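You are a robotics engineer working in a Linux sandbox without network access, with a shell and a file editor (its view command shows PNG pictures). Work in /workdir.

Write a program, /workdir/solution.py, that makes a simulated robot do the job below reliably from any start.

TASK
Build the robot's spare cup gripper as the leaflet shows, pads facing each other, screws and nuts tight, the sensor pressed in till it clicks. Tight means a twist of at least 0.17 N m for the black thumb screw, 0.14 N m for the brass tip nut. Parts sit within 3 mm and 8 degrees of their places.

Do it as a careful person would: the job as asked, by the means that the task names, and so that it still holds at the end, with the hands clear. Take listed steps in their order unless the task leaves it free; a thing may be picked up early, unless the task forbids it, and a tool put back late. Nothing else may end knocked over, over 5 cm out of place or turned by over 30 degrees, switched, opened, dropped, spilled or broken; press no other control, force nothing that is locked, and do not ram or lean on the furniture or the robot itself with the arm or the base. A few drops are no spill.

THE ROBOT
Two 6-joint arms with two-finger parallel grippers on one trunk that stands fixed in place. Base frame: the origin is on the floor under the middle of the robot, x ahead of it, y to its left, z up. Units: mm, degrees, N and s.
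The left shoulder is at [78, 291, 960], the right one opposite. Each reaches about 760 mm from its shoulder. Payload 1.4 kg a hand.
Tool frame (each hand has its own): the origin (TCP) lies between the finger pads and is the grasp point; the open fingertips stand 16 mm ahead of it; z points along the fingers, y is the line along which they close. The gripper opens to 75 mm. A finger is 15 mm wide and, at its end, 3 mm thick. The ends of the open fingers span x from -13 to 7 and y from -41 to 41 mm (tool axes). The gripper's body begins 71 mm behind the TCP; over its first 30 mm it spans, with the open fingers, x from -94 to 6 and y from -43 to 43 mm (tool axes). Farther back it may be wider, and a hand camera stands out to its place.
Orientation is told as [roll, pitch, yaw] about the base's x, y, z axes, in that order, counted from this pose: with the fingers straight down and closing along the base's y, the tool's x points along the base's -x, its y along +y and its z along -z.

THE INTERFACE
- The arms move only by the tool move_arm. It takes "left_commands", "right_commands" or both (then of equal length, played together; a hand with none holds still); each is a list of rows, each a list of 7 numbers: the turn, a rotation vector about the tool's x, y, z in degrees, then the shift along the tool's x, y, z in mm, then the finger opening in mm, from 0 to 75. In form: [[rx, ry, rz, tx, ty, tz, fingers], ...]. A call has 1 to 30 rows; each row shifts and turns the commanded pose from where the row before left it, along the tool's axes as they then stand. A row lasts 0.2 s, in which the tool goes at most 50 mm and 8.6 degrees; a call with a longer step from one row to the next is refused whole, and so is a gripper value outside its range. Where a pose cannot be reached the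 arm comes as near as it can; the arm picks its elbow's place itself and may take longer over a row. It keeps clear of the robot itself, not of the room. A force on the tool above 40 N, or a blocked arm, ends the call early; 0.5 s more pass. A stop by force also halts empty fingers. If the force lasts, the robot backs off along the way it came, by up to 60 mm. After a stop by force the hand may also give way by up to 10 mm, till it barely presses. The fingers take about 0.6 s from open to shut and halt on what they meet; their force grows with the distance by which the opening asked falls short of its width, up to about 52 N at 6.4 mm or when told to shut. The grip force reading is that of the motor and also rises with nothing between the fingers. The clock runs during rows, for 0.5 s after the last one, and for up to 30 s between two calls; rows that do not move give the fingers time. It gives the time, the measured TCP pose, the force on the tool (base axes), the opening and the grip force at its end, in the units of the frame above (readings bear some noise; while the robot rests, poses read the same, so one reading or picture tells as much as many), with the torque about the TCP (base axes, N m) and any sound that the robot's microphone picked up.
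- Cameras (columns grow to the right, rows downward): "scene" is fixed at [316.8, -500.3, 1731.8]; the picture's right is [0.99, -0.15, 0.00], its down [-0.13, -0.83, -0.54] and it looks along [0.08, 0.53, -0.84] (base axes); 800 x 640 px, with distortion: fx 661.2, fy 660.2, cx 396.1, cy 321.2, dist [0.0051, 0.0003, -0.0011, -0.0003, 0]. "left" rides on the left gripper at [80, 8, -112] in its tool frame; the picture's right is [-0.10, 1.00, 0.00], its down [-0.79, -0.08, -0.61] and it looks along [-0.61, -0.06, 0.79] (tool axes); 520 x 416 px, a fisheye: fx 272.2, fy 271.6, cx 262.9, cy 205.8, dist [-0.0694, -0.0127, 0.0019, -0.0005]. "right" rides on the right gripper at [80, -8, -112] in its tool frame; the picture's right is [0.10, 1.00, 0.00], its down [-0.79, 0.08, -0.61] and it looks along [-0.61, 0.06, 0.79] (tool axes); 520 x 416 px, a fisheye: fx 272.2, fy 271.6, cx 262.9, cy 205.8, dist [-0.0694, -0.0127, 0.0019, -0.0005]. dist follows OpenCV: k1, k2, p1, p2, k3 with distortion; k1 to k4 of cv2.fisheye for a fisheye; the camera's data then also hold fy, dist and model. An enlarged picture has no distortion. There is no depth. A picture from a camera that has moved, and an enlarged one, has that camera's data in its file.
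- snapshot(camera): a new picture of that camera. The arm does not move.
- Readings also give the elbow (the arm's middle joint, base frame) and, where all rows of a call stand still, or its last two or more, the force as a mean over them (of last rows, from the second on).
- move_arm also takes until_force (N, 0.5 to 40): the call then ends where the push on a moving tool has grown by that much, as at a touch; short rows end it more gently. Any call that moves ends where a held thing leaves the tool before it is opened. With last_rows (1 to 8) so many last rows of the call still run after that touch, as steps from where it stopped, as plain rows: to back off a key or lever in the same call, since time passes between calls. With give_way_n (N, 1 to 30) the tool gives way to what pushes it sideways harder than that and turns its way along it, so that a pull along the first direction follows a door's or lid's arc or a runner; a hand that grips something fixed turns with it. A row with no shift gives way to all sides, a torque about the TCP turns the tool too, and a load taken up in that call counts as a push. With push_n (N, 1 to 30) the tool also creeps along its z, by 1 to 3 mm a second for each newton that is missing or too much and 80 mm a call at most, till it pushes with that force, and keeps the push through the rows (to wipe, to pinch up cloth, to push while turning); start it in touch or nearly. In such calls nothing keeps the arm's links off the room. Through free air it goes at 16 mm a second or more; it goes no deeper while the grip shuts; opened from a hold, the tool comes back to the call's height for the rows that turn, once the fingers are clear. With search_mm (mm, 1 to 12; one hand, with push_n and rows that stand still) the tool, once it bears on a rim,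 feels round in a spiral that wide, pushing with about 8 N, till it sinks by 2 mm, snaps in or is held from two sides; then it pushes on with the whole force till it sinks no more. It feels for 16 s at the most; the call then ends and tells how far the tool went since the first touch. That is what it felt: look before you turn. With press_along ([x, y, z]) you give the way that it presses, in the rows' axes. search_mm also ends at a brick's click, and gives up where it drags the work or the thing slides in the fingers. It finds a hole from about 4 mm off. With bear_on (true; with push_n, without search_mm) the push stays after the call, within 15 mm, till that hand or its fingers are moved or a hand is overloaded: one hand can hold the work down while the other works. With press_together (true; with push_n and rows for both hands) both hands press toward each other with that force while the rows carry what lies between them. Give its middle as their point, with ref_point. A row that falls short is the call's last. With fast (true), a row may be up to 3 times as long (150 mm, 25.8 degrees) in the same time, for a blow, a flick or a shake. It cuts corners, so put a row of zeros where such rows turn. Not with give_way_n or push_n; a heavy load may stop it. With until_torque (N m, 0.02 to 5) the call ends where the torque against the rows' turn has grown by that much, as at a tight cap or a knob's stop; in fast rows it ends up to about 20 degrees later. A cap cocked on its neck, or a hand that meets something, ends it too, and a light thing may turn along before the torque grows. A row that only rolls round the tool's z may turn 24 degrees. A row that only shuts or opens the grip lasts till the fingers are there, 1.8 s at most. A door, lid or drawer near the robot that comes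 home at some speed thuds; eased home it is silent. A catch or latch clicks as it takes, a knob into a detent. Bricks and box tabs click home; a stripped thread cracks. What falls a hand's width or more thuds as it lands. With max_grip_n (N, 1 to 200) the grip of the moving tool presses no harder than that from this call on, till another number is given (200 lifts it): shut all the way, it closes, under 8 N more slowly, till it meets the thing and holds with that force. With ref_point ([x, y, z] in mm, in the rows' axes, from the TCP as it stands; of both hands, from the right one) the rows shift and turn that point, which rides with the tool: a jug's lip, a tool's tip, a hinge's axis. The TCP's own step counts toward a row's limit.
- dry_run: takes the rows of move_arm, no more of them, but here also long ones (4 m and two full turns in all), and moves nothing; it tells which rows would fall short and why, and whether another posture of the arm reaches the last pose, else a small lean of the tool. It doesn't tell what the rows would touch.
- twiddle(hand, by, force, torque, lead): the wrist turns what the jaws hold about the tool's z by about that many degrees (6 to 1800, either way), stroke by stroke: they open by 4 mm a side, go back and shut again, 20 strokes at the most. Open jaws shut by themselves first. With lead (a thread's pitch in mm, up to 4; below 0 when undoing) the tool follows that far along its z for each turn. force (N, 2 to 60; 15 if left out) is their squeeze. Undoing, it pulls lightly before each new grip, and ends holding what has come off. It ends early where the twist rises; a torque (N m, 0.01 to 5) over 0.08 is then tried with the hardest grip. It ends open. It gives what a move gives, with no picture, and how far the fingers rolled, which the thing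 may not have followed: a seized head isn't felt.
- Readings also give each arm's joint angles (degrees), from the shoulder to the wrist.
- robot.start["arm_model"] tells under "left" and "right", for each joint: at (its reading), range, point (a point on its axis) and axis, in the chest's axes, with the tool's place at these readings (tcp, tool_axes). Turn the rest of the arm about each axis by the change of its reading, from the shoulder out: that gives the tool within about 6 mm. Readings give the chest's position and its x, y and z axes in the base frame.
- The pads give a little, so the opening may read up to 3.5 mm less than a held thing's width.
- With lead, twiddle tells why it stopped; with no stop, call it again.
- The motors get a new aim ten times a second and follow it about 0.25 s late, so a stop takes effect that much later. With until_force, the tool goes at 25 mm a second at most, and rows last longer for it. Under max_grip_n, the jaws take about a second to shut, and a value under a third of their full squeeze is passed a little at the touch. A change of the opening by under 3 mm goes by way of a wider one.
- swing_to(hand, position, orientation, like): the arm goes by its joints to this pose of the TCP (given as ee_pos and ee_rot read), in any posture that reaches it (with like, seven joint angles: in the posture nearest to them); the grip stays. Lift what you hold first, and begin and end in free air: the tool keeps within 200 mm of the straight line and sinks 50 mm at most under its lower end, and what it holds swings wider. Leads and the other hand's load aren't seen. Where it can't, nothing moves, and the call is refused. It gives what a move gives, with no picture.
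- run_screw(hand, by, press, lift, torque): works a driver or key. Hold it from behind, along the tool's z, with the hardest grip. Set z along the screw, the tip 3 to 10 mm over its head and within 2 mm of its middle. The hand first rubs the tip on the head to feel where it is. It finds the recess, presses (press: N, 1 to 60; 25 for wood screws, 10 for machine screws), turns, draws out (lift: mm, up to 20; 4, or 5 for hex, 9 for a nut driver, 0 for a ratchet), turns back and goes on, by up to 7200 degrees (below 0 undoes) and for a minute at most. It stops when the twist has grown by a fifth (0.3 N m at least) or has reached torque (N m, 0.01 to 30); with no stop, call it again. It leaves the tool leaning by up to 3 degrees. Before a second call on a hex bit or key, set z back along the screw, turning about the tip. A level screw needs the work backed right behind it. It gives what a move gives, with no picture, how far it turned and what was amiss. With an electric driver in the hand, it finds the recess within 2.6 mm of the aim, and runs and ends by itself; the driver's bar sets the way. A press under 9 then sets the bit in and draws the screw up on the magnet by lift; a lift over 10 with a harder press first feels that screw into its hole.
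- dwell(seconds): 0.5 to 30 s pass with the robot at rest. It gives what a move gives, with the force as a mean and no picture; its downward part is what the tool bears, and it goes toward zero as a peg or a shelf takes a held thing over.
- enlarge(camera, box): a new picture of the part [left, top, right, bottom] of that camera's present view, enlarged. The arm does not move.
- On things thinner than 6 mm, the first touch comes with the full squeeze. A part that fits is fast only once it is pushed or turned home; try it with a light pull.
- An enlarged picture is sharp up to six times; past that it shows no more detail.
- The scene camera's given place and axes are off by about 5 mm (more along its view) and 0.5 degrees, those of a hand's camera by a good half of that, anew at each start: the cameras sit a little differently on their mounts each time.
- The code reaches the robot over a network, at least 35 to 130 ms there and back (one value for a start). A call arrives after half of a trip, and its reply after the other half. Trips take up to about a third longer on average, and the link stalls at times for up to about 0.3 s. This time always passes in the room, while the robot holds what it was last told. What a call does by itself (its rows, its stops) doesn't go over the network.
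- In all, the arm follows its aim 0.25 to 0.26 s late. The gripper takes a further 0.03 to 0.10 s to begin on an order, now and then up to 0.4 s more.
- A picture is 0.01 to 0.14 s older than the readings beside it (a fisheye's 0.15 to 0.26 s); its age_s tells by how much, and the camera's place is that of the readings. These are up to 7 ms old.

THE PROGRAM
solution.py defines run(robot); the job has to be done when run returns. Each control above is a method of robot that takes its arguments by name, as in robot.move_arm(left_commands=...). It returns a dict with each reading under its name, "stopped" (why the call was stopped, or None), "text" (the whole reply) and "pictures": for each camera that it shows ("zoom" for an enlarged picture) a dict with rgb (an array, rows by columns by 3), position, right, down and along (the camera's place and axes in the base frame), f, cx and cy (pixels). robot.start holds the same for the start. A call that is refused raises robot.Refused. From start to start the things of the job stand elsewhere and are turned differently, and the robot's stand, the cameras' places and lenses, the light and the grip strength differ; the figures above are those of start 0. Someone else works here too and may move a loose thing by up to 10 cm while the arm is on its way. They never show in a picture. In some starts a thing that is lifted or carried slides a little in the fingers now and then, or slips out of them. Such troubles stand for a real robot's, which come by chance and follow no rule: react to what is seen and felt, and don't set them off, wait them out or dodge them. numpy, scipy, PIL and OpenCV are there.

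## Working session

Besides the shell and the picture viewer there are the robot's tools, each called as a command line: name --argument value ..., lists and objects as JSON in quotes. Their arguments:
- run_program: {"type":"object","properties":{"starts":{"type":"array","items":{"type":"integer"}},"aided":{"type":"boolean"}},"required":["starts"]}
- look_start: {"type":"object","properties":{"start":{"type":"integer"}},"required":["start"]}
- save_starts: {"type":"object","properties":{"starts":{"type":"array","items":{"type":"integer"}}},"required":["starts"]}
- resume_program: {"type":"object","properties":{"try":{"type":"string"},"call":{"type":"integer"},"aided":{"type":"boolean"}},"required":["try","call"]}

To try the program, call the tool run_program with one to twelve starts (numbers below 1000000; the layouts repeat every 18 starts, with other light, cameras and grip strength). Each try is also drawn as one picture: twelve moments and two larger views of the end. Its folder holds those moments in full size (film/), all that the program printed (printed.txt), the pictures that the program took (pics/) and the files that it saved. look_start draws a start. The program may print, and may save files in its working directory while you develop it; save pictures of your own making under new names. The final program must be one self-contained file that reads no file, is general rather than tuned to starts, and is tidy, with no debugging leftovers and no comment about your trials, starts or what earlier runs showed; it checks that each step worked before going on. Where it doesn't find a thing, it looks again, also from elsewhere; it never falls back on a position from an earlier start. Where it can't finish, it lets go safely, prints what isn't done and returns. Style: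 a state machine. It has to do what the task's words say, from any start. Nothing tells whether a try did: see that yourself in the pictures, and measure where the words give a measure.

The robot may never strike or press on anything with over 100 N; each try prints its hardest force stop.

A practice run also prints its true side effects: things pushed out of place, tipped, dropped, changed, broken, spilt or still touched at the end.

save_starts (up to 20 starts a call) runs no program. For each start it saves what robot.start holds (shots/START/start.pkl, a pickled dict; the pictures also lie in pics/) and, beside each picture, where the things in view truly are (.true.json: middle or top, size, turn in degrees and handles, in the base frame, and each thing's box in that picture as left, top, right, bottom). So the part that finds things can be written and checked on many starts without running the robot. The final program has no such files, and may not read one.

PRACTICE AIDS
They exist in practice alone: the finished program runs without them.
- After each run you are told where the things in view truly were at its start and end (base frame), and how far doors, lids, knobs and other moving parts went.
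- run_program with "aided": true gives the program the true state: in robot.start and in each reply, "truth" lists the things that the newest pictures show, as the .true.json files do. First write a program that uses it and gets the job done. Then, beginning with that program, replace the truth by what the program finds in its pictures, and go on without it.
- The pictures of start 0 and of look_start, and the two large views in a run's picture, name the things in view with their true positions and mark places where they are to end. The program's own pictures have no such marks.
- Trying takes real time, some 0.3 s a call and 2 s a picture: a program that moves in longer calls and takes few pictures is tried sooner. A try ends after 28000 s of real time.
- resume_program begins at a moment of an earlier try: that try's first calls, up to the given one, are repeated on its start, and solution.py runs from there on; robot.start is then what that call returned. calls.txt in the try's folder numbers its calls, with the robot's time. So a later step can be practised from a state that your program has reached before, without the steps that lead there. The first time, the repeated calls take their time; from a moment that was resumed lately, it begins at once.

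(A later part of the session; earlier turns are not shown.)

```bash
cd /workdir && cat src/m5_vision.py src/m6_arm.py
```

```text
from m3_shapes import *


# ----------------------------------------------------------------------------
# Pictures, and fitting shapes to their edges
# ----------------------------------------------------------------------------

class View:
    """An enlarged picture, its camera's pose, and what of the robot stands before it, told in the camera's frame."""

    def __init__(self, picture, camera, screens=()):
        self.rgb = np.asarray(picture["rgb"])
        self.f = picture["f"]
        self.centre = np.array([picture["cx"], picture["cy"]]) - 0.5
        self.size = np.array(self.rgb.shape[1::-1])
        self.camera, self.screens = camera, screens
        self.tone = cv2.GaussianBlur(self.rgb.astype(np.float32), (0, 0), 0.7)
        self.cache = {}

    def project(self, points):
        local = apply(inv(self.camera), points)
        return local[..., :2] / np.maximum(local[..., 2:], 1.0) * self.f + self.centre

    def rays(self, pixels):
        slopes = (np.asarray(pixels, float) - self.centre) / self.f
        return np.concatenate([slopes, np.ones_like(slopes[..., :1])], -1) @ self.camera[:3, :3].T

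    def at_height(self, pixels, z):
        rays = self.rays(pixels)
        return self.camera[:3, 3] + rays * (z - self.camera[2, 3]) / np.minimum(rays[..., 2:], -1e-3)

    def inside(self, pixels, border=3):
        return ((pixels > border) & (pixels < self.size - 1 - border)).all(-1)

    def shows(self, points, blockers=()):
        seen, eye = self.inside(self.project(points)), self.camera[:3, 3]
        for shape, frame, grow in [(s, self.camera @ place, g) for s, place, g in self.screens] + list(blockers):
            seen[seen] = ~hidden(points[seen], eye, shape, frame, grow)
        return seen

    def mm_per_pixel(self, point):
        return max(apply(inv(self.camera), point)[2], 30.0) / self.f


def sample(image, pixels):
    spots = np.ascontiguousarray(pixels, np.float32).reshape(len(pixels), -1, 2)
    values = cv2.remap(image, spots, None, cv2.INTER_LINEAR, borderMode=cv2.BORDER_REPLICATE)
    return values.reshape(pixels.shape[:-1] + image.shape[2:])


class Outline:
    """The edge points of a rigid group of shapes that one view shows."""

    def __init__(self, view, group, frame, blockers=(), spacing=7.0):
        self.view = view
        eye = view.camera[:3, 3]
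        placed = [(shape, frame @ place, 0.6) for shape, place in group]
        points, directions, numbers = [], [], []
        for index, (shape, place) in enumerate(group):
            world = frame @ place
            mm = view.mm_per_pixel(apply(world, shape.ball()[0]))
            local, along, edge = shape.edge_points(apply(inv(world), eye), spacing * mm)
            spots = apply(world, local)
            seen = view.shows(spots, placed[:index] + placed[index + 1:] + list(blockers))
            points.append(apply(place, local[seen]))
            directions.append(along[seen] @ place[:3, :3].T)
            numbers.append(edge[seen] + 1000 * index)
        self.points, self.directions, self.numbers = np.vstack(points), np.vstack(directions), np.concatenate(numbers)

    def pixels(self, frame):
        return self.view.project(apply(frame, self.points))

    def scan(self, frame, reach):
        """Measure the edge strength along each point's normal, up to reach pixels either way."""
        self.origins = self.pixels(frame)
        tangents = unit(self.view.project(apply(frame, self.points + 0.1 * self.directions)) - self.origins)
        self.normals = tangents[:, ::-1] * [1, -1]
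        self.reach = int(np.ceil(reach))
        offsets = np.arange(-self.reach - 1, self.reach + 2, dtype=np.float32)
        line = self.origins[:, None] + offsets[:, None] * self.normals[:, None]
        before, middle, after = (sample(self.view.tone, line + side * tangents[:, None]) for side in (-1.5, 0, 1.5))
        profile = (before + middle + after) / 3
        self.strength = norm(profile[:, 2:] - profile[:, :-2]) / 2 * self.view.inside(line[:, 1:-1], 1)
        along = norm(after - before)[:, 1:-1] / 3
        faint = 0.03 * (profile[:, 1:-1].mean(2) + 40)
        self.quality = self.strength ** 2 / (self.strength ** 2 + 6 * along ** 2 + faint ** 2)

    def peaks(self, count=4):
        """The offsets and qualities of the best few edges on each normal."""
        left, here, right = self.strength[:, :-2], self.strength[:, 1:-1], self.strength[:, 2:]
        nearby = cv2.dilate(self.strength.astype(np.float32), np.ones((1, 9), np.uint8))[:, 1:-1]
        quality = self.quality[:, 1:-1] * ((here > left) & (here >= right)) * np.minimum(1, 1.5 * here / (nearby + 1e-6))
        fraction = np.clip(0.5 * (right - left) / np.maximum(2 * here - left - right, 1e-6), -0.5, 0.5)
        best = np.argsort(-quality, axis=1)[:, :count]
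        return best + 1 - self.reach + np.take_along_axis(fraction, best, 1), np.take_along_axis(quality, best, 1)

    def moved(self, frame):
        return ((self.pixels(frame) - self.origins) * self.normals).sum(1)

    def jacobian(self, frame):
        """How many pixels each point moves along its normal for a step of the frame."""
        to_camera = inv(self.view.camera) @ frame
        local = apply(to_camera, self.points)
        depth = local[:, 2:]
        pull = np.c_[self.normals, -(self.normals * local[:, :2]).sum(1, keepdims=True) / depth] * self.view.f / depth
        pull = pull @ to_camera[:3, :3]
        return np.c_[pull, np.radians(np.cross(self.points, pull))]


class Fit:
    def __init__(self, frame, score=0.0, count=0, information=None):
        self.frame, self.score, self.count = frame, score, count
        self.information = np.zeros((6, 6)) if information is None else information


def fit(views, group, frame, slack, blockers=(), reaches=(10, 4), anchor=None, spacing=7.0):
    """Refine the pose of a group of shapes. slack tells how far each of its six steps may stray from anchor."""
    anchor = frame if anchor is None else anchor
    stiffness = np.diag(1 / np.square(slack)) if np.ndim(slack) == 1 else slack
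    for reach in reaches:
        outlines = [Outline(view, group, frame, blockers, spacing) for view in views]
        outlines = [outline for outline in outlines if len(outline.points) > 3]
        if sum(len(outline.points) for outline in outlines) < 10:
            return Fit(frame)
        for outline in outlines:
            outline.scan(frame, reach + 2)
        offsets, quality = (np.vstack(part) for part in zip(*(outline.peaks() for outline in outlines)))
        jacobian = np.vstack([outline.jacobian(frame) for outline in outlines])
        for width in np.geomspace(max(reach / 2, 1.0), max(reach / 8, 0.7), 7):
            misses = offsets - np.concatenate([outline.moved(frame) for outline in outlines])[:, None]
            votes = quality * np.exp(-0.5 * (misses / width) ** 2)
            support = votes.sum(1)
            weights = support / (support + 0.3) / (2 * width) ** 2
            miss = (votes * misses).sum(1) / (support + 1e-9)
            information = jacobian.T @ (jacobian * weights[:, None])
            pull = jacobian.T @ (weights * miss) - stiffness @ step_of(inv(anchor) @ frame)
            frame = frame @ step(np.linalg.solve(information + stiffness, pull))
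    score = (quality * np.exp(-0.5 * (misses / 1.2) ** 2)).max(1).mean()
    return Fit(frame, float(score), len(miss), information)


def sweep(views, group, frame, steps, blockers=(), blur=2.0, spacing=9.0):
    """How well the edges match after each of many small steps of the frame."""
    total, count = np.zeros(len(steps)), 0
    for view in views:
        outline = Outline(view, group, frame, blockers, spacing)
        if len(outline.points) < 4:
            continue
        pixels = outline.pixels(frame)
        tangents = view.project(apply(frame, outline.points + 0.1 * outline.directions)) - pixels
        bins = np.round(np.arctan2(tangents[:, 1], tangents[:, 0]) / np.pi * 8).astype(int) % 8
        flow = np.stack([(outline.pixels(frame @ step(0.1 * axis)) - pixels) * 10 for axis in np.eye(6)])
        maps, scale = edge_maps(view, blur)
        spots = ((pixels + np.tensordot(steps, flow, 1) + 0.5) / scale + 1).astype(np.int32)
        columns = np.clip(spots[..., 0], 0, maps.shape[2] - 1)
        rows = np.clip(spots[..., 1], 0, maps.shape[1] - 1)
        total += maps[bins, rows, columns].sum(1)
        count += len(pixels)
    return total / max(count, 12)


def edge_maps(view, blur):
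    """For eight directions, how clearly an edge of that direction passes within blur pixels."""
    if "edges" not in view.cache:
        dx, dy = (cv2.Sobel(np.log(view.tone + 40), cv2.CV_32F, *order, scale=0.125) for order in ((1, 0), (0, 1)))
        xx, xy, yy = (cv2.GaussianBlur(cv2.transform(a * b, np.ones((1, 3))), (0, 0), 0.8)
                      for a, b in ((dx, dx), (dx, dy), (dy, dy)))
        view.cache["edges"] = []
        for angle in np.arange(8) * np.pi / 8:
            sine, cosine = float(np.sin(angle)), float(np.cos(angle))
            across = sine * sine * xx - 2 * sine * cosine * xy + cosine * cosine * yy
            view.cache["edges"].append(across / (across + 5 * (xx + yy - across) + 0.04 ** 2))
    blur = int(round(blur))
    scale = max(1, blur // 2)
    if blur not in view.cache:
        kernel = np.ones((blur // 2 * 2 + 1,) * 2, np.uint8)
        maps = [cv2.resize(cv2.dilate(edges, kernel), None, fx=1 / scale, fy=1 / scale, interpolation=cv2.INTER_AREA)
                for edges in view.cache["edges"]]
        view.cache[blur] = np.stack([np.pad(cv2.GaussianBlur(m, (0, 0), 0.4 * blur / scale), 1) for m in maps])
    return view.cache[blur], scale


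def search(views, group, frames, reach, slack, blockers=(), level=True, keep=2):
    """Fit a group that lies within reach of one of the frames: on their level, or else across the first view."""
    mm = views[0].mm_per_pixel(frames[0][:3, 3])
    blur = int(np.clip(reach / mm / 18, 2, 6)) * 2
    offsets = span(reach, 0.8 * blur * mm)
    shifts = grid(offsets, offsets, (0,)) @ (np.eye(3) if level else views[0].camera[:3, :3].T)
    guesses = []
    for frame in frames:
        steps = np.c_[shifts @ frame[:3, :3], 0 * shifts]
        scores = sweep(views[:1], group, frame, steps, blockers, blur)
        for _ in range(keep):
            best = scores.argmax()
            guesses.append((scores[best], shifted(frame, shifts[best])))
            scores[norm(shifts - shifts[best]) < 2.5 * blur * mm] = -1
    guesses.sort(key=lambda guess: -guess[0])
    fits = [fit(views, group, frame, slack, blockers, (2.2 * blur, 1.1 * blur, 3)) for _, frame in guesses[:keep]]
    return max(fits, key=lambda found: found.score)


def slack_about(frame, pivot, slack):
    """The stiffness of a frame that may stray by slack along and about the axes of pivot."""
    carried = carry_step(inv(pivot) @ frame)
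    return carried.T @ np.diag(1 / np.square(slack)) @ carried


def plan_view(view, frame, xs, ys):
    """The picture laid onto the xy plane of a frame: rows follow xs, columns ys."""
    points = apply(frame, np.stack(np.meshgrid(xs, ys, [0.0], indexing="ij"), -1)[:, :, 0])
    pixels = view.project(points)
    return sample(view.tone, pixels), view.inside(pixels)
from m2_kin import *
from m4_parts import *
from m5_vision import *


# ----------------------------------------------------------------------------
# One arm. Tool poses are true ones unless they are called commands.
# ----------------------------------------------------------------------------

class Setback(Exception):
    """Something did not go as planned; the state machine tries again."""


def camera_of(picture):
    axes = np.transpose([picture["right"], picture["down"], picture["along"]])
    return pose(picture["position"], Rotation.from_matrix(axes).as_matrix())


def box_round(lens, local, smallest):
    """The part of a camera's whole picture that shows these points of the camera's frame."""
    slopes = local[:, :2] / np.maximum(local[:, 2:], 5.0)
    if lens["model"] == "fisheye":
        radius = np.maximum(norm(slopes), 1e-6)
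        angle = np.minimum(np.arctan(radius), 1.05)
        slopes = slopes * (angle * np.polyval(np.r_[lens["dist"][::-1], 1], angle ** 2) / radius)[:, None]
    size = np.array(np.shape(lens["rgb"])[1::-1])
    pixels = np.clip(slopes * lens["f"] + (lens["cx"], lens["cy"]), 0, size)
    half = np.minimum(np.maximum(np.ptp(pixels, axis=0), smallest), size) / 2
    centre = np.clip((pixels.min(0) + pixels.max(0)) / 2, half, size - half)
    return [int(round(value)) for value in np.r_[centre - half, centre + half]]


class Arm:
    WIDEST = 75.0
    FOLDED = np.array([0.0, -18, 116, 72, 90, 0])

    def __init__(self, cell, side):
        start = cell.robot.start
        self.cell, self.side = cell, side
        self.chain = Chain(start["arm_model"][side], np.array(start["chest position"]))
        self.lens = start["pictures"][side]
        self.read(start)
        self.aim = self.reading
        self.asked = self.WIDEST
        self.mount = inv(self.reading) @ camera_of(self.lens)
        self.calibration = Calibration(self.chain, self.mount)
        self.calibrated = False
        self.trim = np.eye(4)
        self.held, self.grasp = None, None

    def read(self, reply):
        side = self.side
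        axes = Rotation.from_euler("xyz", reply[side + "_ee_rot"], degrees=True).as_matrix() @ FINGERS_DOWN
        self.reading = pose(reply[side + "_ee_pos"], axes)
        self.joints = np.array(reply[side + "_joint angles"], float)[Chain.MOVING]
        finer = self.chain.inverse(self.reading)[0][0]
        if np.abs(finer - self.joints).max() < 1:
            self.joints = finer
        self.force = np.array(reply[side + "_force"], float)
        self.torque = np.array(reply[side + "_wrist_torque"], float)
        self.opening = float(reply[side + "_opening"])

    def tool_at(self, joints):
        return self.trim @ self.calibration.camera(joints) @ inv(self.mount)

    def tool(self):
        return self.tool_at(self.joints)

    def command_for(self, tool):
        command = tool
        for _ in range(3):
            joints = self.chain.inverse(command)[0][0]
            command = tool @ inv(self.tool_at(joints)) @ self.chain.forward(joints)[0]
        return command

    def joints_for(self, tool):
        """The joint angles that come nearest to this tool pose."""
        joints = self.chain.inverse(self.command_for(tool))[0][0]
        return np.clip(joints, self.chain.limits[:, 0] + 1, self.chain.limits[:, 1] - 1)

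    def solids(self, tool, opening=None):
        solids = [(jaws_shape(round(self.opening if opening is None else opening)), tool), (wrist_shape(), tool)]
        return solids + ([(self.held.kind.shape, tool @ self.grasp)] if self.held else [])

    def links(self, joints):
        """A rough shape of the arm from its foot to its wrist."""
        shape, points = Shape("arm"), self.chain.forward(joints)[1]
        points[0, 2] -= 40
        for ends in zip(points[:4], points[1:]):
            shape.hull(np.vstack([end + 36 * grid(*[(-1, 1)] * 3) for end in ends]))
        return shape

    def blockers(self):
        tool = self.tool()
        return [(jaws_shape(round(self.opening)), tool, 0.8), (wrist_shape(), tool, -3), (self.links(self.joints), np.eye(4), 0)]

    # Moving

    def play(self, commands, rest=1, **options):
        """Send one row for each command. Returns why the arm stopped early, or None."""
        rows = []
        for command in list(commands) + [None] * rest:
            change = np.zeros(6) if command is None else step_of(inv(self.aim) @ command)
            rows.append([*map(float, change[3:]), *map(float, change[:3]), float(self.asked)])
            self.aim = self.aim if command is None else command
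        for first in range(0, len(rows), 30):
            reply = self.cell.call("move_arm", **{self.side + "_commands": rows[first:first + 30]}, **options)
            if reply["stopped"] or "out of reach" in reply["text"] or "push_n" in options:
                self.aim = self.reading
                return reply["stopped"]
        return None

    def line_to(self, command, pace=20.0, start=None):
        start = self.aim if start is None else start
        distance, angle = gap(start, command)
        count = int(np.ceil(max(distance / pace, angle / 8, 1e-3)))
        return [blend(start, command, (k + 1) / count) for k in range(count)]

    def slide(self, tool, pace=20.0, **options):
        """Go straight to a tool pose."""
        return self.play(self.line_to(self.command_for(tool), pace), **options)

    def shift(self, by, pace=20.0, **options):
        return self.play(self.line_to(shifted(self.aim, by), pace), **options)

    def settle(self, tool, within=0.6, angle=0.8, tries=4):
        """Go straight to a tool pose, and work off what friction and sag leave of the way."""
        self.slide(tool)
        for _ in range(tries):
            distance, off = gap(self.tool(), tool)
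            if distance < within and off < angle:
                break
            self.aim = blend(self.aim, self.reading, 0.7)
            self.slide(tool)

    def set_jaws(self, opening, **options):
        self.asked = float(np.clip(opening, 0, self.WIDEST))
        self.play([], rest=2, **options)

    def route(self, goal, height, opening):
        """Joint angles on a way up to this height, across and down to the goal, and the room that it lacks."""
        ladders = []
        for joints in (self.joints, goal):
            tool = self.tool_at(joints)
            rises = np.arange(height - tool[2, 3], 0, -35.0)[::-1]
            ladders.append([joints] + [self.joints_for(shifted(tool, UP * rise)) for rise in rises])
        up, down = ladders
        count = int(np.ceil(np.abs((down[-1] - up[-1]) / (3, 4, 4, 8, 8, 12)).max() + 1e-3))
        way = up[:-1] + list(np.linspace(up[-1], down[-1], count + 1)) + down[-2::-1]
        tools = [self.tool_at(joints) for joints in way]
        rooms = np.array([self.cell.room(self.solids(tool, opening), 25, self.held) for tool in tools])
        spots = np.array([tool[:3, 3] for tool in tools])
        wanted = np.minimum(22, np.minimum(*(min(rooms[k], 8) - 2 + 0.5 * norm((spots - spots[k])[:, :2]) for k in (0, -1))))
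        return way, max(0.0, (wanted - rooms).max())

    def swing(self, goal, opening=None):
        """Go to these joint angles, over whatever stands in the way."""
        self.cell.make_way(self)
        self.asked = self.asked if opening is None else float(min(opening, self.WIDEST))
        widest = self.opening if self.held else max(self.opening, self.asked)
        lowest = min(self.tool()[2, 3], self.tool_at(goal)[2, 3])
        best = None
        for height in np.r_[lowest, np.arange(lowest + 25, TABLE + 330, 30)]:
            way, lack = self.route(goal, height, widest)
            if best is None or lack < best[1] - 1:
                best = way, lack
            if lack < 1:
                break
        commands = [self.aim]
        for joints in best[0][1:]:
            commands += self.line_to(self.chain.forward(joints)[0], 8.0, commands[-1])
        stopped = self.play(thinned(commands, 32 if self.held else 44), rest=2)
        if gap(self.aim, self.reading)[0] > 12:
            self.aim = self.reading
        if stopped:
            raise Setback("the %s arm was stopped on its way: %s" % (self.side, stopped))

    def travel(self, tool, opening=None, within=2.0):
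        if gap(self.tool(), tool)[0] > 80:
            self.trim = np.eye(4)
        self.swing(self.joints_for(tool), opening)
        if within and gap(self.tool(), tool)[0] > within:
            self.aim = blend(self.aim, self.reading, 0.7)
            self.settle(tool, within, within, 2)

    # Looking

    def view(self, points, margin=8.0):
        """An enlarged picture of these points and so much round them."""
        camera = self.tool() @ self.mount
        local = apply(inv(camera), points)
        local = np.vstack([local + corner for corner in grid((-margin, margin), (-margin, margin), (0,))])
        reply = self.cell.call("enlarge", camera=self.side, box=box_round(self.lens, local, 87))
        return View(reply["pictures"]["zoom"], camera, [(jaws_shape(round(self.opening)), inv(self.mount), 0.8)])

    def viewpoints(self, target, distances, slants):
        """Tool poses within reach, and their joint angles, from which the camera sees a point past the fingers."""
        heading = np.degrees(np.arctan2(*(target - self.chain.base)[1::-1]))
        lean, swing, roll, distance, slant = grid(np.arange(-30, 76, 15), span(40, 20), span(100, 25), distances, slants).T
        tools = (flat(yaw=heading) @ turns(np.outer(lean, (0, -1, 0))) @ turns(np.outer(swing, (1, 0, 0)))
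                 @ turns(np.outer(roll, UP)) @ pose(axes=FINGERS_DOWN))
        seen = self.mount[:3, 3] + distance[:, None] * turns(np.outer(slant, (0, -1, 0)))[:, :3, 2]
        tools[:, :3, 3] = target - np.einsum("nij,nj->ni", tools[:, :3, :3], seen)
        joints, spare = self.chain.inverse(tools)
        usable = (spare > 7) & (joints[:, 2] > 42)
        return tools[usable], joints[usable]


def thinned(commands, pace):
    """Rows as long as allowed along a finely stepped way, with a gentle start and end."""
    kept, last = [], commands[0]
    left = np.r_[np.cumsum([gap(a, b)[0] for a, b in zip(commands, commands[1:])][::-1])[::-1], 0]
    for k in range(1, len(commands) - 1):
        distance, angle = gap(last, commands[k + 1])
        if angle > 8.4 or distance > min(pace, 16 + 0.5 * min(left[k], left[0] - left[k])):
            last = commands[k]
            kept.append(last)
    return kept + commands[-1:]
```

```bash
cd /workdir && cat src/m7_cell.py solution.py dev/harness.py dev/util.py dev/sf.py dev/truths.py dev/mont.py
```

```text
from m6_arm import *


# ----------------------------------------------------------------------------
# The work cell: what stands where. Everything is told relative to the housing as it was first found.
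# ----------------------------------------------------------------------------

FREE = np.array([30.0, 30, 30, 10, 10, 10])


class Part:
    def __init__(self, kind, frame):
        self.kind, self.frame = kind, frame
        self.seat = None

    def centre(self):
        return apply(self.frame, self.kind.shape.ball()[0])

    def corners(self):
        return apply(self.frame, self.kind.shape.corners())


def platform_shape():
    shape = Shape("platform")
    shape.block(rect(-110, 150, -420, 420), 820, 893)
    shape.block(circle(30, -40, count=8), 893, 1500)
    return shape


class Cell:
    def __init__(self, robot):
        self.robot = robot
        self.arms = [Arm(self, side) for side in ("left", "right")]
        self.lens = robot.start["pictures"]["scene"]
        self.eye = camera_of(self.lens)
        self.housing = None
        self.fixtures = {"platform": (platform_shape(), np.eye(4))}
        self.parts = []
        self.working = None
        self.heard = ""

    def call(self, name, **arguments):
        reply = getattr(self.robot, name)(**arguments)
        for arm in self.arms:
            if arm.side + "_ee_pos" in reply:
                arm.read(reply)
        self.heard += " ".join(line for line in reply["text"].lower().splitlines() if line.startswith("sound"))
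        return reply

    def standing(self, *left_out):
        """The shape and pose of everything that is not in a hand."""
        left_out += tuple(arm.held for arm in self.arms)
        return list(self.fixtures.values()) + [(part.kind.shape, part.frame) for part in self.parts if part not in left_out]

    def room(self, solids, enough, *left_out):
        room, things = enough, self.standing(*left_out)
        centres = np.array([apply(frame, shape.ball()[0]) for shape, frame in things])
        radii = np.array([shape.ball()[1] for shape, _ in things])
        for shape, frame in solids:
            room = min(room, apply(frame, shape.corners())[:, 2].min() - TABLE)
            centre, radius = shape.ball()
            for k in np.flatnonzero(norm(centres - apply(frame, centre)) < radii + radius + room):
                room = min(room, clearance(shape, frame, *things[k], max(room, 1.0)))
        return room

    def blockers(self, *left_out):
        held = [(arm.held.kind.shape, arm.tool() @ arm.grasp, 1.5) for arm in self.arms if arm.held and arm.held not in left_out]
        return held + [(shape, frame, 0.0) for shape, frame in self.standing(*left_out)]

    def scene_view(self, points=None, margin=8.0):
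        box = [0, 0, *np.shape(self.lens["rgb"])[1::-1]]
        if points is not None:
            local = apply(inv(self.eye), points)
            local = np.vstack([local + corner for corner in grid((-margin, margin), (-margin, margin), (0,))])
            box = box_round(self.lens, local, np.array(box[2:]) / 6)
        picture = self.call("enlarge", camera="scene", box=box)["pictures"]["zoom"]
        screens = [(shape, inv(self.eye) @ frame, grow + 1) for arm in self.arms for shape, frame, grow in arm.blockers()]
        return View(picture, self.eye, screens)

    # Keeping the arms apart

    def parking(self, arm):
        """The folded posture in which an arm hides least of the table from the scene camera."""
        if self.housing is None:
            return Arm.FOLDED + (-45, 0, 0, 0, 0, 0)
        table = np.vstack([grid(span(450, 50), span(160, 40), (-HOUSING_HEIGHT,)), grid(span(120, 10), span(30, 15), (0, 80))])
        table, choices = apply(self.housing, table), []
        for heading in (-10, -35, -60, -85, -110):
            joints = Arm.FOLDED + (heading, 0, 0, 0, 0, 0)
            solids = arm.solids(arm.tool_at(joints)) + [(arm.links(joints), np.eye(4))]
            share = np.any([hidden(table, self.eye[:3, 3], *solid) for solid in solids], 0).mean()
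            choices.append((share + abs(heading + 40) * 1e-4, joints))
        return min(choices, key=lambda choice: choice[0])[1]

    def park(self, arm):
        joints = self.parking(arm)
        if np.abs(joints - arm.joints).max() > 5:
            arm.swing(joints)
        arm.trim = np.eye(4)
        self.working = None

    def make_way(self, arm):
        if self.working not in (None, arm):
            self.park(self.working)
        self.working = arm

    # Finding the housing, and the cameras from it

    def housing_guesses(self, view):
        """Places where a picture shows a bright rim round a dark pocket."""
        xs, ys, pitch = np.arange(-100, 950, 3.0), np.arange(-850, 850, 3.0), 3.0
        plan, inside = plan_view(view, flat(z=TABLE + HOUSING_HEIGHT), xs, ys)
        tone = np.log(plan.min(2) + 15).astype(np.float32)
        stencil, guesses = grid(span(120, pitch), span(120, pitch), (0,)), []
        for yaw in range(0, 180, 4):
            x, y = np.abs(apply(flat(yaw=-yaw), stencil)[:, :2]).T.reshape(2, 81, 81)
            rim, pocket = (x < 112) & (y < 27) & ((x > 79) | (y > 20)), (x < 74) & (y < 15)
            light, dark = (cv2.filter2D(tone, -1, (mask / mask.sum()).astype(np.float32)) for mask in (rim, pocket))
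            uneven = cv2.filter2D(tone ** 2, -1, (rim / rim.sum()).astype(np.float32)) - light ** 2
            match = (light - dark - np.sqrt(np.abs(uneven))) * inside
            row, column = np.unravel_index(match.argmax(), match.shape)
            guesses.append((match.max(), flat(xs[row], ys[column], TABLE + HOUSING_HEIGHT, yaw)))
        guesses.sort(key=lambda guess: -guess[0])
        apart = []
        for _, frame in guesses:
            if all(gap(frame, other)[0] > 60 for other in apart):
                apart.append(frame)
        return apart[:3]

    def find_housing(self):
        group = [(HOUSING, np.eye(4))]
        for guess in self.housing_guesses(self.scene_view()):
            view = self.scene_view(apply(guess, HOUSING.corners()), 15)
            found = search([view], group, [guess @ flat(yaw=yaw) for yaw in (-2, 0, 2)], 12, (12, 12, 8, 1, 1, 3))
            if found.score > 0.55 and found.count > 150:
                level = flat(*found.frame[:2, 3], TABLE + HOUSING_HEIGHT, yaw_of(found.frame))
                self.eye = level @ inv(fit([view], group, found.frame, FREE, reaches=(3,)).frame) @ self.eye
                self.housing = level @ flat(yaw=180 * (level[:2, 1] @ level[:2, 3] > 0))
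                self.fixtures["housing"] = HOUSING, self.housing
                return True
        return False

    def sight_work(self, arm, views, reach=5.0):
        """Find the hand camera from the housing in its pictures. Returns whether that worked."""
        firm = [part for part in self.parts if part.seat and part.kind is COVER]
        group = [(HOUSING, np.eye(4))] + [(part.kind.shape, inv(self.housing) @ part.frame) for part in firm]
        blockers = [blocker for blocker in self.blockers(*firm) if blocker[0] is not HOUSING]
        camera = views[0].camera
        carried = carry_step(inv(self.housing) @ camera)
        stiffness = np.linalg.inv(carried @ arm.calibration.uncertainty(arm.joints) @ carried.T * 2)
        frames = [self.housing @ flat(yaw=yaw) for yaw in span(reach / 8, 3)] if reach > 16 else [self.housing]
        found = search(views, group, frames, reach, stiffness, blockers, level=False, keep=1 + 2 * (reach > 16))
        if found.score < 0.5 or found.count < 40:
            return False
        seen_from = self.housing @ inv(found.frame) @ camera
        carried = carry_step(inv(camera) @ found.frame)
        arm.calibration.learn(arm.joints, seen_from, carried @ np.linalg.inv(found.information + stiffness / 50) @ carried.T)
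        arm.trim = seen_from @ inv(arm.calibration.camera(arm.joints))
        for view in views:
            view.camera = seen_from
        return True

    def calibrate(self, arm):
        """Look at the housing from all round, and at the arm's own fingers."""
        target = self.housing[:3, 3]
        tools, joints = arm.viewpoints(target, (280, 360, 450, 560), (4, 16))
        eyes = (tools @ arm.mount)[:, :3, 3] - target
        usable = (tools[:, 2, 3] > TABLE + 165) & (unit(eyes)[:, 2] > 0.42)
        tools, joints, far = tools[usable], joints[usable], norm(eyes[usable])
        novelty, chosen = np.full(len(tools), 90.0), []
        while len(chosen) < 7 and novelty.max() > 0:
            best = np.argmax(novelty * (1.6 - far / 500))
            if self.room(arm.solids(tools[best]), 60) >= 60:
                chosen.append(joints[best])
                novelty = np.minimum(novelty, norm((joints - joints[best]) * (2, 1.5, 1, 1, 1, 0.6)))
            novelty[best] = 0
        finger_views = []
        while chosen:
            arm.trim = np.eye(4)
            arm.swing(chosen.pop(int(np.argmin([norm(choice - arm.joints) for choice in chosen]))), 50)
            reach = (70, 45, 30, 25)[min(len(arm.calibration.sightings), 3)]
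            self.sight_work(arm, [arm.view(apply(self.housing, HOUSING.corners()), reach * 0.7)], reach)
            if len(chosen) % 2:
                finger_views.append(arm.view(apply(arm.tool(), grid((6,), (-36, 36), (-25, 18)))))
                finger_views[-1].camera, finger_views[-1].screens = arm.mount, ()
        found = search(finger_views, [(jaws_shape(50), np.eye(4))], [np.eye(4)], 9, (3, 3, 3, 0.25, 0.25, 0.25), level=False, keep=3)
        if len(arm.calibration.sightings) < 4 or found.score < 0.4:
            raise Setback("the %s hand's camera could not be calibrated" % arm.side)
        arm.mount = inv(found.frame) @ arm.mount
        arm.calibrated = True
import sys; sys.path.insert(0,'/workdir/dev')
from harness import *
M=mods(); install(M); globals().update({k:v for k,v in vars(M[0]).items() if k[0]!='_'})
def run(robot):
    cell=Cell(Spy(robot)); data=dict(views=[])
    for arm in cell.arms: cell.park(arm)
    ok=cell.find_housing(); print(ok,cell.housing[:3,3],yaw_of(cell.housing))
    wall=Shape('leaflet'); wall.hull(grid((-260,260),(-160,-400),(-70,)).tolist()+grid((-260,260),(-270,-400),(230,)).tolist()); cell.fixtures['leaflet']=wall,cell.housing
    for arm in cell.arms: cell.park(arm)
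    def keep(v,tag): data['views'].append(dict(tag=tag,pic=dict(rgb=v.rgb,f=v.f,cx=v.centre[0]+.5,cy=v.centre[1]+.5),camera=v.camera,screens=v.screens))
    keep(cell.scene_view(),'all')
    for x in (-480,-300,-120,60,240,420):
        for y in (-80,100):
            try: keep(cell.scene_view(apply(cell.housing,grid((x-100,x+100),(y-100,y+100),(-70,-30))),0),'tile')
            except robot.Refused: pass
    for arm in cell.arms:
        try: cell.calibrate(arm)
        except Setback as e: print(e); continue
        print(arm.side,len(arm.calibration.sightings),S['clock'])
        for x in (-420,-220,0,200,400):
            t=apply(cell.housing,(x,0,-70)); tools,q=arm.viewpoints(t,(400,),(8,))
            if not len(tools): continue
            up=unit((tools@arm.mount)[:,:3,3]-t)[:,2]; k=np.argmax(up-abs(q[:,5])*.001-abs(q[:,4]-90)*.002)
            if up[k]<.75 or norm((t-arm.chain.base)[:2])>620 or cell.room(arm.solids(tools[k]),40)<40: continue
            arm.travel(tools[k],75,0); keep(arm.view(apply(cell.housing,grid((x-130,x+130),(-170,170),(-70,))),0),arm.side)
    data.update(housing=cell.housing,eye=cell.eye,mounts=[a.mount for a in cell.arms],cal=[a.calibration.errors for a in cell.arms])
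    pickle.dump(data,open('data.pkl','wb')); print(S['clock'],time.time()-S['t0'])
"""Dev-only logging round the program: wraps robot calls and fits."""
import sys,os,time,pickle,inspect
os.environ.setdefault('OMP_NUM_THREADS','1')
import numpy as np,cv2
np.set_printoptions(precision=2,suppress=True,linewidth=200)
LOG=None; S=dict(n=0,clock=0,pic=0,t0=time.time(),depth=0)
def log(*a):
    global LOG
    if LOG is None: LOG=open('log.txt','w')
    print('%4d %6.1f'%(S['n'],S['clock']),*a,file=LOG,flush=True)
def caller(k=2,n=3):
    out=[]; f=sys._getframe(k)
    while f and len(out)<n:
        nm=f.f_code.co_name
        if nm not in('call','play','w','<listcomp>','<genexpr>','<lambda>','run','slide','shift'): out.append(nm)
        f=f.f_back
    return '<'.join(out)
class Spy:
    def __init__(s,robot): s._r=robot; s.start=robot.start; s.Refused=robot.Refused; s.last=robot.start
    def __getattr__(s,name):
        fn=getattr(s._r,name)
        def w(**kw):
            S['n']+=1
            try: r=fn(**kw)
            except s.Refused as e: log('REFUSED',name,e); raise
            S['clock']=r.get('clock',S['clock']); s.last=r
            if name in('enlarge','snapshot'):
                S['pic']+=1
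                for p in r['pictures'].values(): p['n']=S['n']; p['cam']=kw['camera']
                return r
            h=kw.get('hand') or ('left' if 'left_commands' in kw else 'right')
            extra=[l for l in r['text'].split('\n') if l and not l.startswith(('left_','right_','chest','clock')) and 'joints allow' not in l]
            o={k:v for k,v in kw.items() if 'commands' not in k}
            log(' ',h[0],name if name!='move_arm' else len(kw[h+'_commands']),caller(2,2),np.array(r[h+'_ee_pos']),'F',np.array(r[h+'_force']),'T',np.array(r[h+'_wrist_torque']),'op',r[h+'_opening'],r[h+'_gripper_force'],o or '',' | '.join(extra))
            return r
        return w
def install(M,save=True):
    """M: list of modules sharing the names."""
    m0=M[0]; init=m0.View.__init__
    def vinit(self,picture,*a,**k): init(self,picture,*a,**k); self.n=picture.get('n',0); self.cam=picture.get('cam','?')
    m0.View.__init__=vinit
    def wrapfit(fn,name):
        sig=inspect.signature(fn)
        def w(*a,**k):
            S['depth']+=1; t=time.time()
            try: F=fn(*a,**k)
            finally: S['depth']-=1
            if S['depth']==0 and not S.get('quiet'):
                b=sig.bind(*a,**k); b.apply_defaults(); A=b.arguments; fr=A['frame'] if 'frame' in A else min(A['frames'],key=lambda f:m0.gap(f,F.frame)[1])
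                nm=A['group'][0][0].name; d=np.r_[F.frame[:3,3]-fr[:3,3],m0.turn_of(F.frame[:3,:3]@fr[:3,:3].T)]
                log('   fit',nm,caller(2,2),[(v.cam[0],v.n) for v in A['views']],'score %.2f n %d'%(F.score,F.count),'d',d,'%.2fs'%(time.time()-t))
                if save:
                    rec=dict(name=nm,who=caller(2,3),views=[dict(n=v.n,cam=v.cam,camera=v.camera,f=v.f,centre=v.centre,screens=[(s.name,p,g,s.blocks if s.name in('arm','jaws') else None) for s,p,g in v.screens],px=m0.Outline(v,A['group'],F.frame,A['blockers'],6).pixels(F.frame).astype(np.float32)) for v in A['views']],group=[(s.name,p) for s,p in A['group']],frame=F.frame,start=fr,slack=A['slack'],score=F.score,info=F.information,blockers=[(s.name,p,g) for s,p,g in A['blockers']])
                    with open('fits.pkl','ab') as f: pickle.dump(rec,f)
            return F
        return w
    for name in('fit','search'):
        w=wrapfit(getattr(m0,name),name)
        for m in M:
            if hasattr(m,name): setattr(m,name,w)
def mods():
    import glob,importlib
    sys.path.insert(0,'/workdir/src')
    return [importlib.import_module(os.path.basename(f)[:-3]) for f in sorted(glob.glob('/workdir/src/m*.py'))][::-1]
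import sys, pickle, json, glob, os, time
sys.path.insert(0,'/workdir/src'); sys.path.insert(0,'/workdir/dev')
from m2_kin import *
from m5_vision import *
from mont import mont
np.set_printoptions(precision=2,suppress=True,linewidth=170)
def rpose(r,h): return pose(r[h+'_ee_pos'],Rotation.from_euler('xyz',r[h+'_ee_rot'],degrees=True).as_matrix()@FINGERS_DOWN)
def campose(p): return pose(p['position'],Rotation.from_matrix(np.array([p['right'],p['down'],p['along']]).T).as_matrix())
def loadpic(f):
    p=json.load(open(f[:-4]+'.json')); p['rgb']=cv2.imread(f)[:,:,::-1].copy(); return p
def bgr(v): return np.ascontiguousarray(v.rgb[:,:,::-1])
def draw(v,group,frame,im=None,col=(0,255,0),blockers=(),s=1,spacing=4):
    if im is None:
        im=bgr(v)
        if s!=1: im=cv2.resize(im,None,fx=s,fy=s,interpolation=cv2.INTER_CUBIC)
    o=Outline(v,group,frame,blockers,spacing)
    for p in (o.pixels(frame)+.5)*s-.5: cv2.circle(im,(int(p[0]*16),int(p[1]*16)),8,col,-1,cv2.LINE_AA,4)
    return im
def fishbox(p,pts,minsize=87):
    x=pts[:,:2]/pts[:,2:]; r=norm(x); th=np.arctan(r); d=p['dist']
    td=th*(1+d[0]*th**2+d[1]*th**4+d[2]*th**6+d[3]*th**8)
    px=x*(td/r)[:,None]*[p['f'],p['fy']]+[p['cx'],p['cy']]
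    lo,hi=px.min(0),px.max(0); c=(lo+hi)/2; h=np.maximum((hi-lo)/2,minsize/2)
    b=np.r_[c-h,c+h]; return [int(v) for v in np.clip(b,0,[520,416,520,416])]
class Simple:
    def __init__(s,robot,h,log):
        s.robot,s.h,s.log=robot,h,log; s.r=robot.start; s.C=rpose(s.r,h); s.g=75
        s.chain=Chain(s.r['arm_model'][h],np.array(s.r['chest position'])); s.fish=s.r['pictures'][h]
        s.mount=inv(s.C)@campose(s.fish)
    def go(s,B,g=None,stepmm=30,ang=7,still=1,**kw):
        if g is not None: s.g=g
        d,a=gap(s.C,B); n=int(max(1,np.ceil(d/stepmm),np.ceil(a/ang)))
        P=[blend(s.C,B,i/n) for i in range(n+1)]+[B]*still
        rows=[]
        for A,Bb in zip(P,P[1:]):
            v=step_of(inv(A)@Bb); rows.append([*map(float,v[3:]),*map(float,v[:3]),float(s.g)])
        for i in range(0,len(rows),30):
            s.r=s.robot.move_arm(**{s.h+'_commands':rows[i:i+30]},**kw)
            if s.r['stopped']: print('STOP',s.r['stopped'])
        s.C=B
        d,a=gap(B,rpose(s.r,s.h))
        if (d>5 or a>2.5) and not getattr(s,'touch',0):
            print('OFF',round(d,1),round(a,1),B[:3,3],s.chain.inverse(P)[1].min(),[l for l in s.r['text'].split('\n') if not l.startswith(('left_','right_','chest','clock')) and 'allow' not in l])
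            s.C=rpose(s.r,s.h)
        return s.r
    def zoom(s,pts,tag='',minsize=87):
        cam=rpose(s.r,s.h)@s.mount
        box=fishbox(s.fish,apply(inv(cam),pts),minsize)
        p=s.robot.enlarge(camera=s.h,box=box)['pictures']['zoom']
        s.log.append(dict(hand=s.h,tag=tag,pic=p,box=box,cmd=s.C,read={k:v for k,v in s.r.items() if k!='pictures'}))
    def tool(s,p,lean=0,roll=0,side=0):
        head=np.degrees(np.arctan2(p[1]-s.chain.base[1],p[0]-s.chain.base[0]))
        return pose(p,turn((0,0,head))@turn((0,-lean,0))@turn((side,0,0))@turn((0,0,roll))@FINGERS_DOWN)
def plot(series,w=700,h=170,lim=None,label=''):
    im=np.full((h,w,3),40,np.uint8); S=np.array(series,float); lim=lim or np.abs(S).max()*1.05
    cv2.line(im,(0,h//2),(w,h//2),(110,110,110)); cv2.line(im,(0,0),(w,0),(255,255,255))
    for k,s in enumerate(S.T):
        cv2.polylines(im,[np.c_[np.arange(len(s))*w/len(s),h/2-s/lim*h/2].astype(np.int32)],False,[(80,80,255),(0,255,0),(255,180,0),(255,255,255),(255,0,255),(0,255,255)][k],1,cv2.LINE_AA)
    cv2.putText(im,f'{label} +-{lim:.2f}',(4,14),0,0.45,(0,255,255),1,cv2.LINE_AA); return im
def loaddata(run):
    import m7_cell
    d=pickle.load(open(f'/workdir/runs/{run}/data.pkl','rb'))
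    d['V']=[View(v['pic'],v['camera'],v['screens']) for v in d['views']]
    for v,w in zip(d['V'],d['views']): v.tag=w['tag']
    return d
"""show fits: sf.py RUN cols size n1 n2 ... (call numbers, or a:b ranges); prefix r = raw"""
import sys,pickle,glob,cv2,numpy as np
from mont import mont
def fits(run):
    out=[]
    try:
        with open(run+'/fits.pkl','rb') as f:
            while True: out.append(pickle.load(f))
    except (EOFError,FileNotFoundError,pickle.UnpicklingError): pass
    return out
def picmap(run):
    calls=[l.split() for l in open(run+'/calls.txt')]
    ns=[int(c[0]) for c in calls if c[3] in('enlarge','snapshot')]
    fs=[f for f in sorted(glob.glob(run+'/pics/*.png'),key=lambda f:int(f.split('/')[-1].split('_')[0])) if not f.split('/')[-1].startswith('000_')]
    return dict(zip(ns[len(ns)-len(fs):],fs))
def rundir(a): return sorted(glob.glob('/workdir/runs/'+a.replace('s','_start') +('' if 's' in a else '_*')))[0]
if __name__=='__main__':
    run=rundir(sys.argv[1]); pm=picmap(run); F=fits(run); ims=[]; labs=[]
    for a in sys.argv[4:]:
        raw=a[0]=='r'; a=a.lstrip('r')
        ns=[n for n in pm if int(a.split(':')[0])<=n<=int(a.split(':')[-1])]
        for n in ns:
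            im=cv2.imread(pm[n]); lab=str(n); last={}
            for r in F:
                for v in r['views']:
                    if v['n']==n: last[r['name']]=(r,v)
            for k,(r,v) in enumerate(last.values()):
                lab+=' %s %.2f'%(r['name'],r['score'])
                if not raw:
                    for p in v['px']: cv2.circle(im,(int(p[0]*16),int(p[1]*16)),14,[(0,255,0),(255,0,255),(0,255,255),(255,255,0)][k%4],-1,cv2.LINE_AA,4)
            ims.append(np.ascontiguousarray(im[::-1,::-1]) if im.shape[0]==im.shape[1] else im); labs.append(lab)
    mont(ims,int(sys.argv[2]),'/workdir/view/m.png',int(sys.argv[3]),labs)
import json, sys, numpy as np
def things(i):
    T={}
    for c in ('scene','left','right'):
        for t in json.load(open(f'shots/{i}/pics/000_{c}.true.json'))['things']:
            T[(t['name'],tuple(t['centre']))]=t
    return list(T.values())
if __name__=='__main__':
    import collections
    allp=collections.defaultdict(list)
    for i in map(int,sys.argv[1:]):
        T=things(i)
        print(i,len(T),[ (t['name'],t['centre'],t['tilt'],t['size'],t['yaw']) for t in T if t['tilt']>0], set(t['foot_top_z'][0] for t in T), set(k for t in T for k in t)-{'name','centre','size','yaw','tilt','foot_top_z','box'})
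        for t in T: allp[t['name']].append(t['centre']+[t['yaw']]+t['size'])
    for n,p in allp.items():
        p=np.array(p); print(n,len(p),p.min(0),p.max(0))
import sys,cv2,numpy as np
def mont(ims,cols,out,size=None,labels=None):
    h=max(i.shape[0] for i in ims); w=max(i.shape[1] for i in ims)
    if size: h=w=size
    rows=(len(ims)+cols-1)//cols
    M=np.zeros((rows*h,cols*w,3),np.uint8)
    for k,i in enumerate(ims):
        if size:
            s=size/max(i.shape[:2]); i=cv2.resize(i,None,fx=s,fy=s,interpolation=cv2.INTER_AREA if s<1 else cv2.INTER_CUBIC)[:size,:size]
        i=i.copy()
        if labels: cv2.putText(i,str(labels[k]),(4,14),0,0.45,(0,255,255),1,cv2.LINE_AA)
        M[k//cols*h:k//cols*h+i.shape[0],k%cols*w:k%cols*w+i.shape[1]]=i
    cv2.imwrite(out,M)
if __name__=='__main__':
    fs=sys.argv[4:]
    mont([cv2.imread(f) for f in fs],int(sys.argv[2]),sys.argv[1],int(sys.argv[3]),[f.split('/')[-1][:-4] for f in fs])
```

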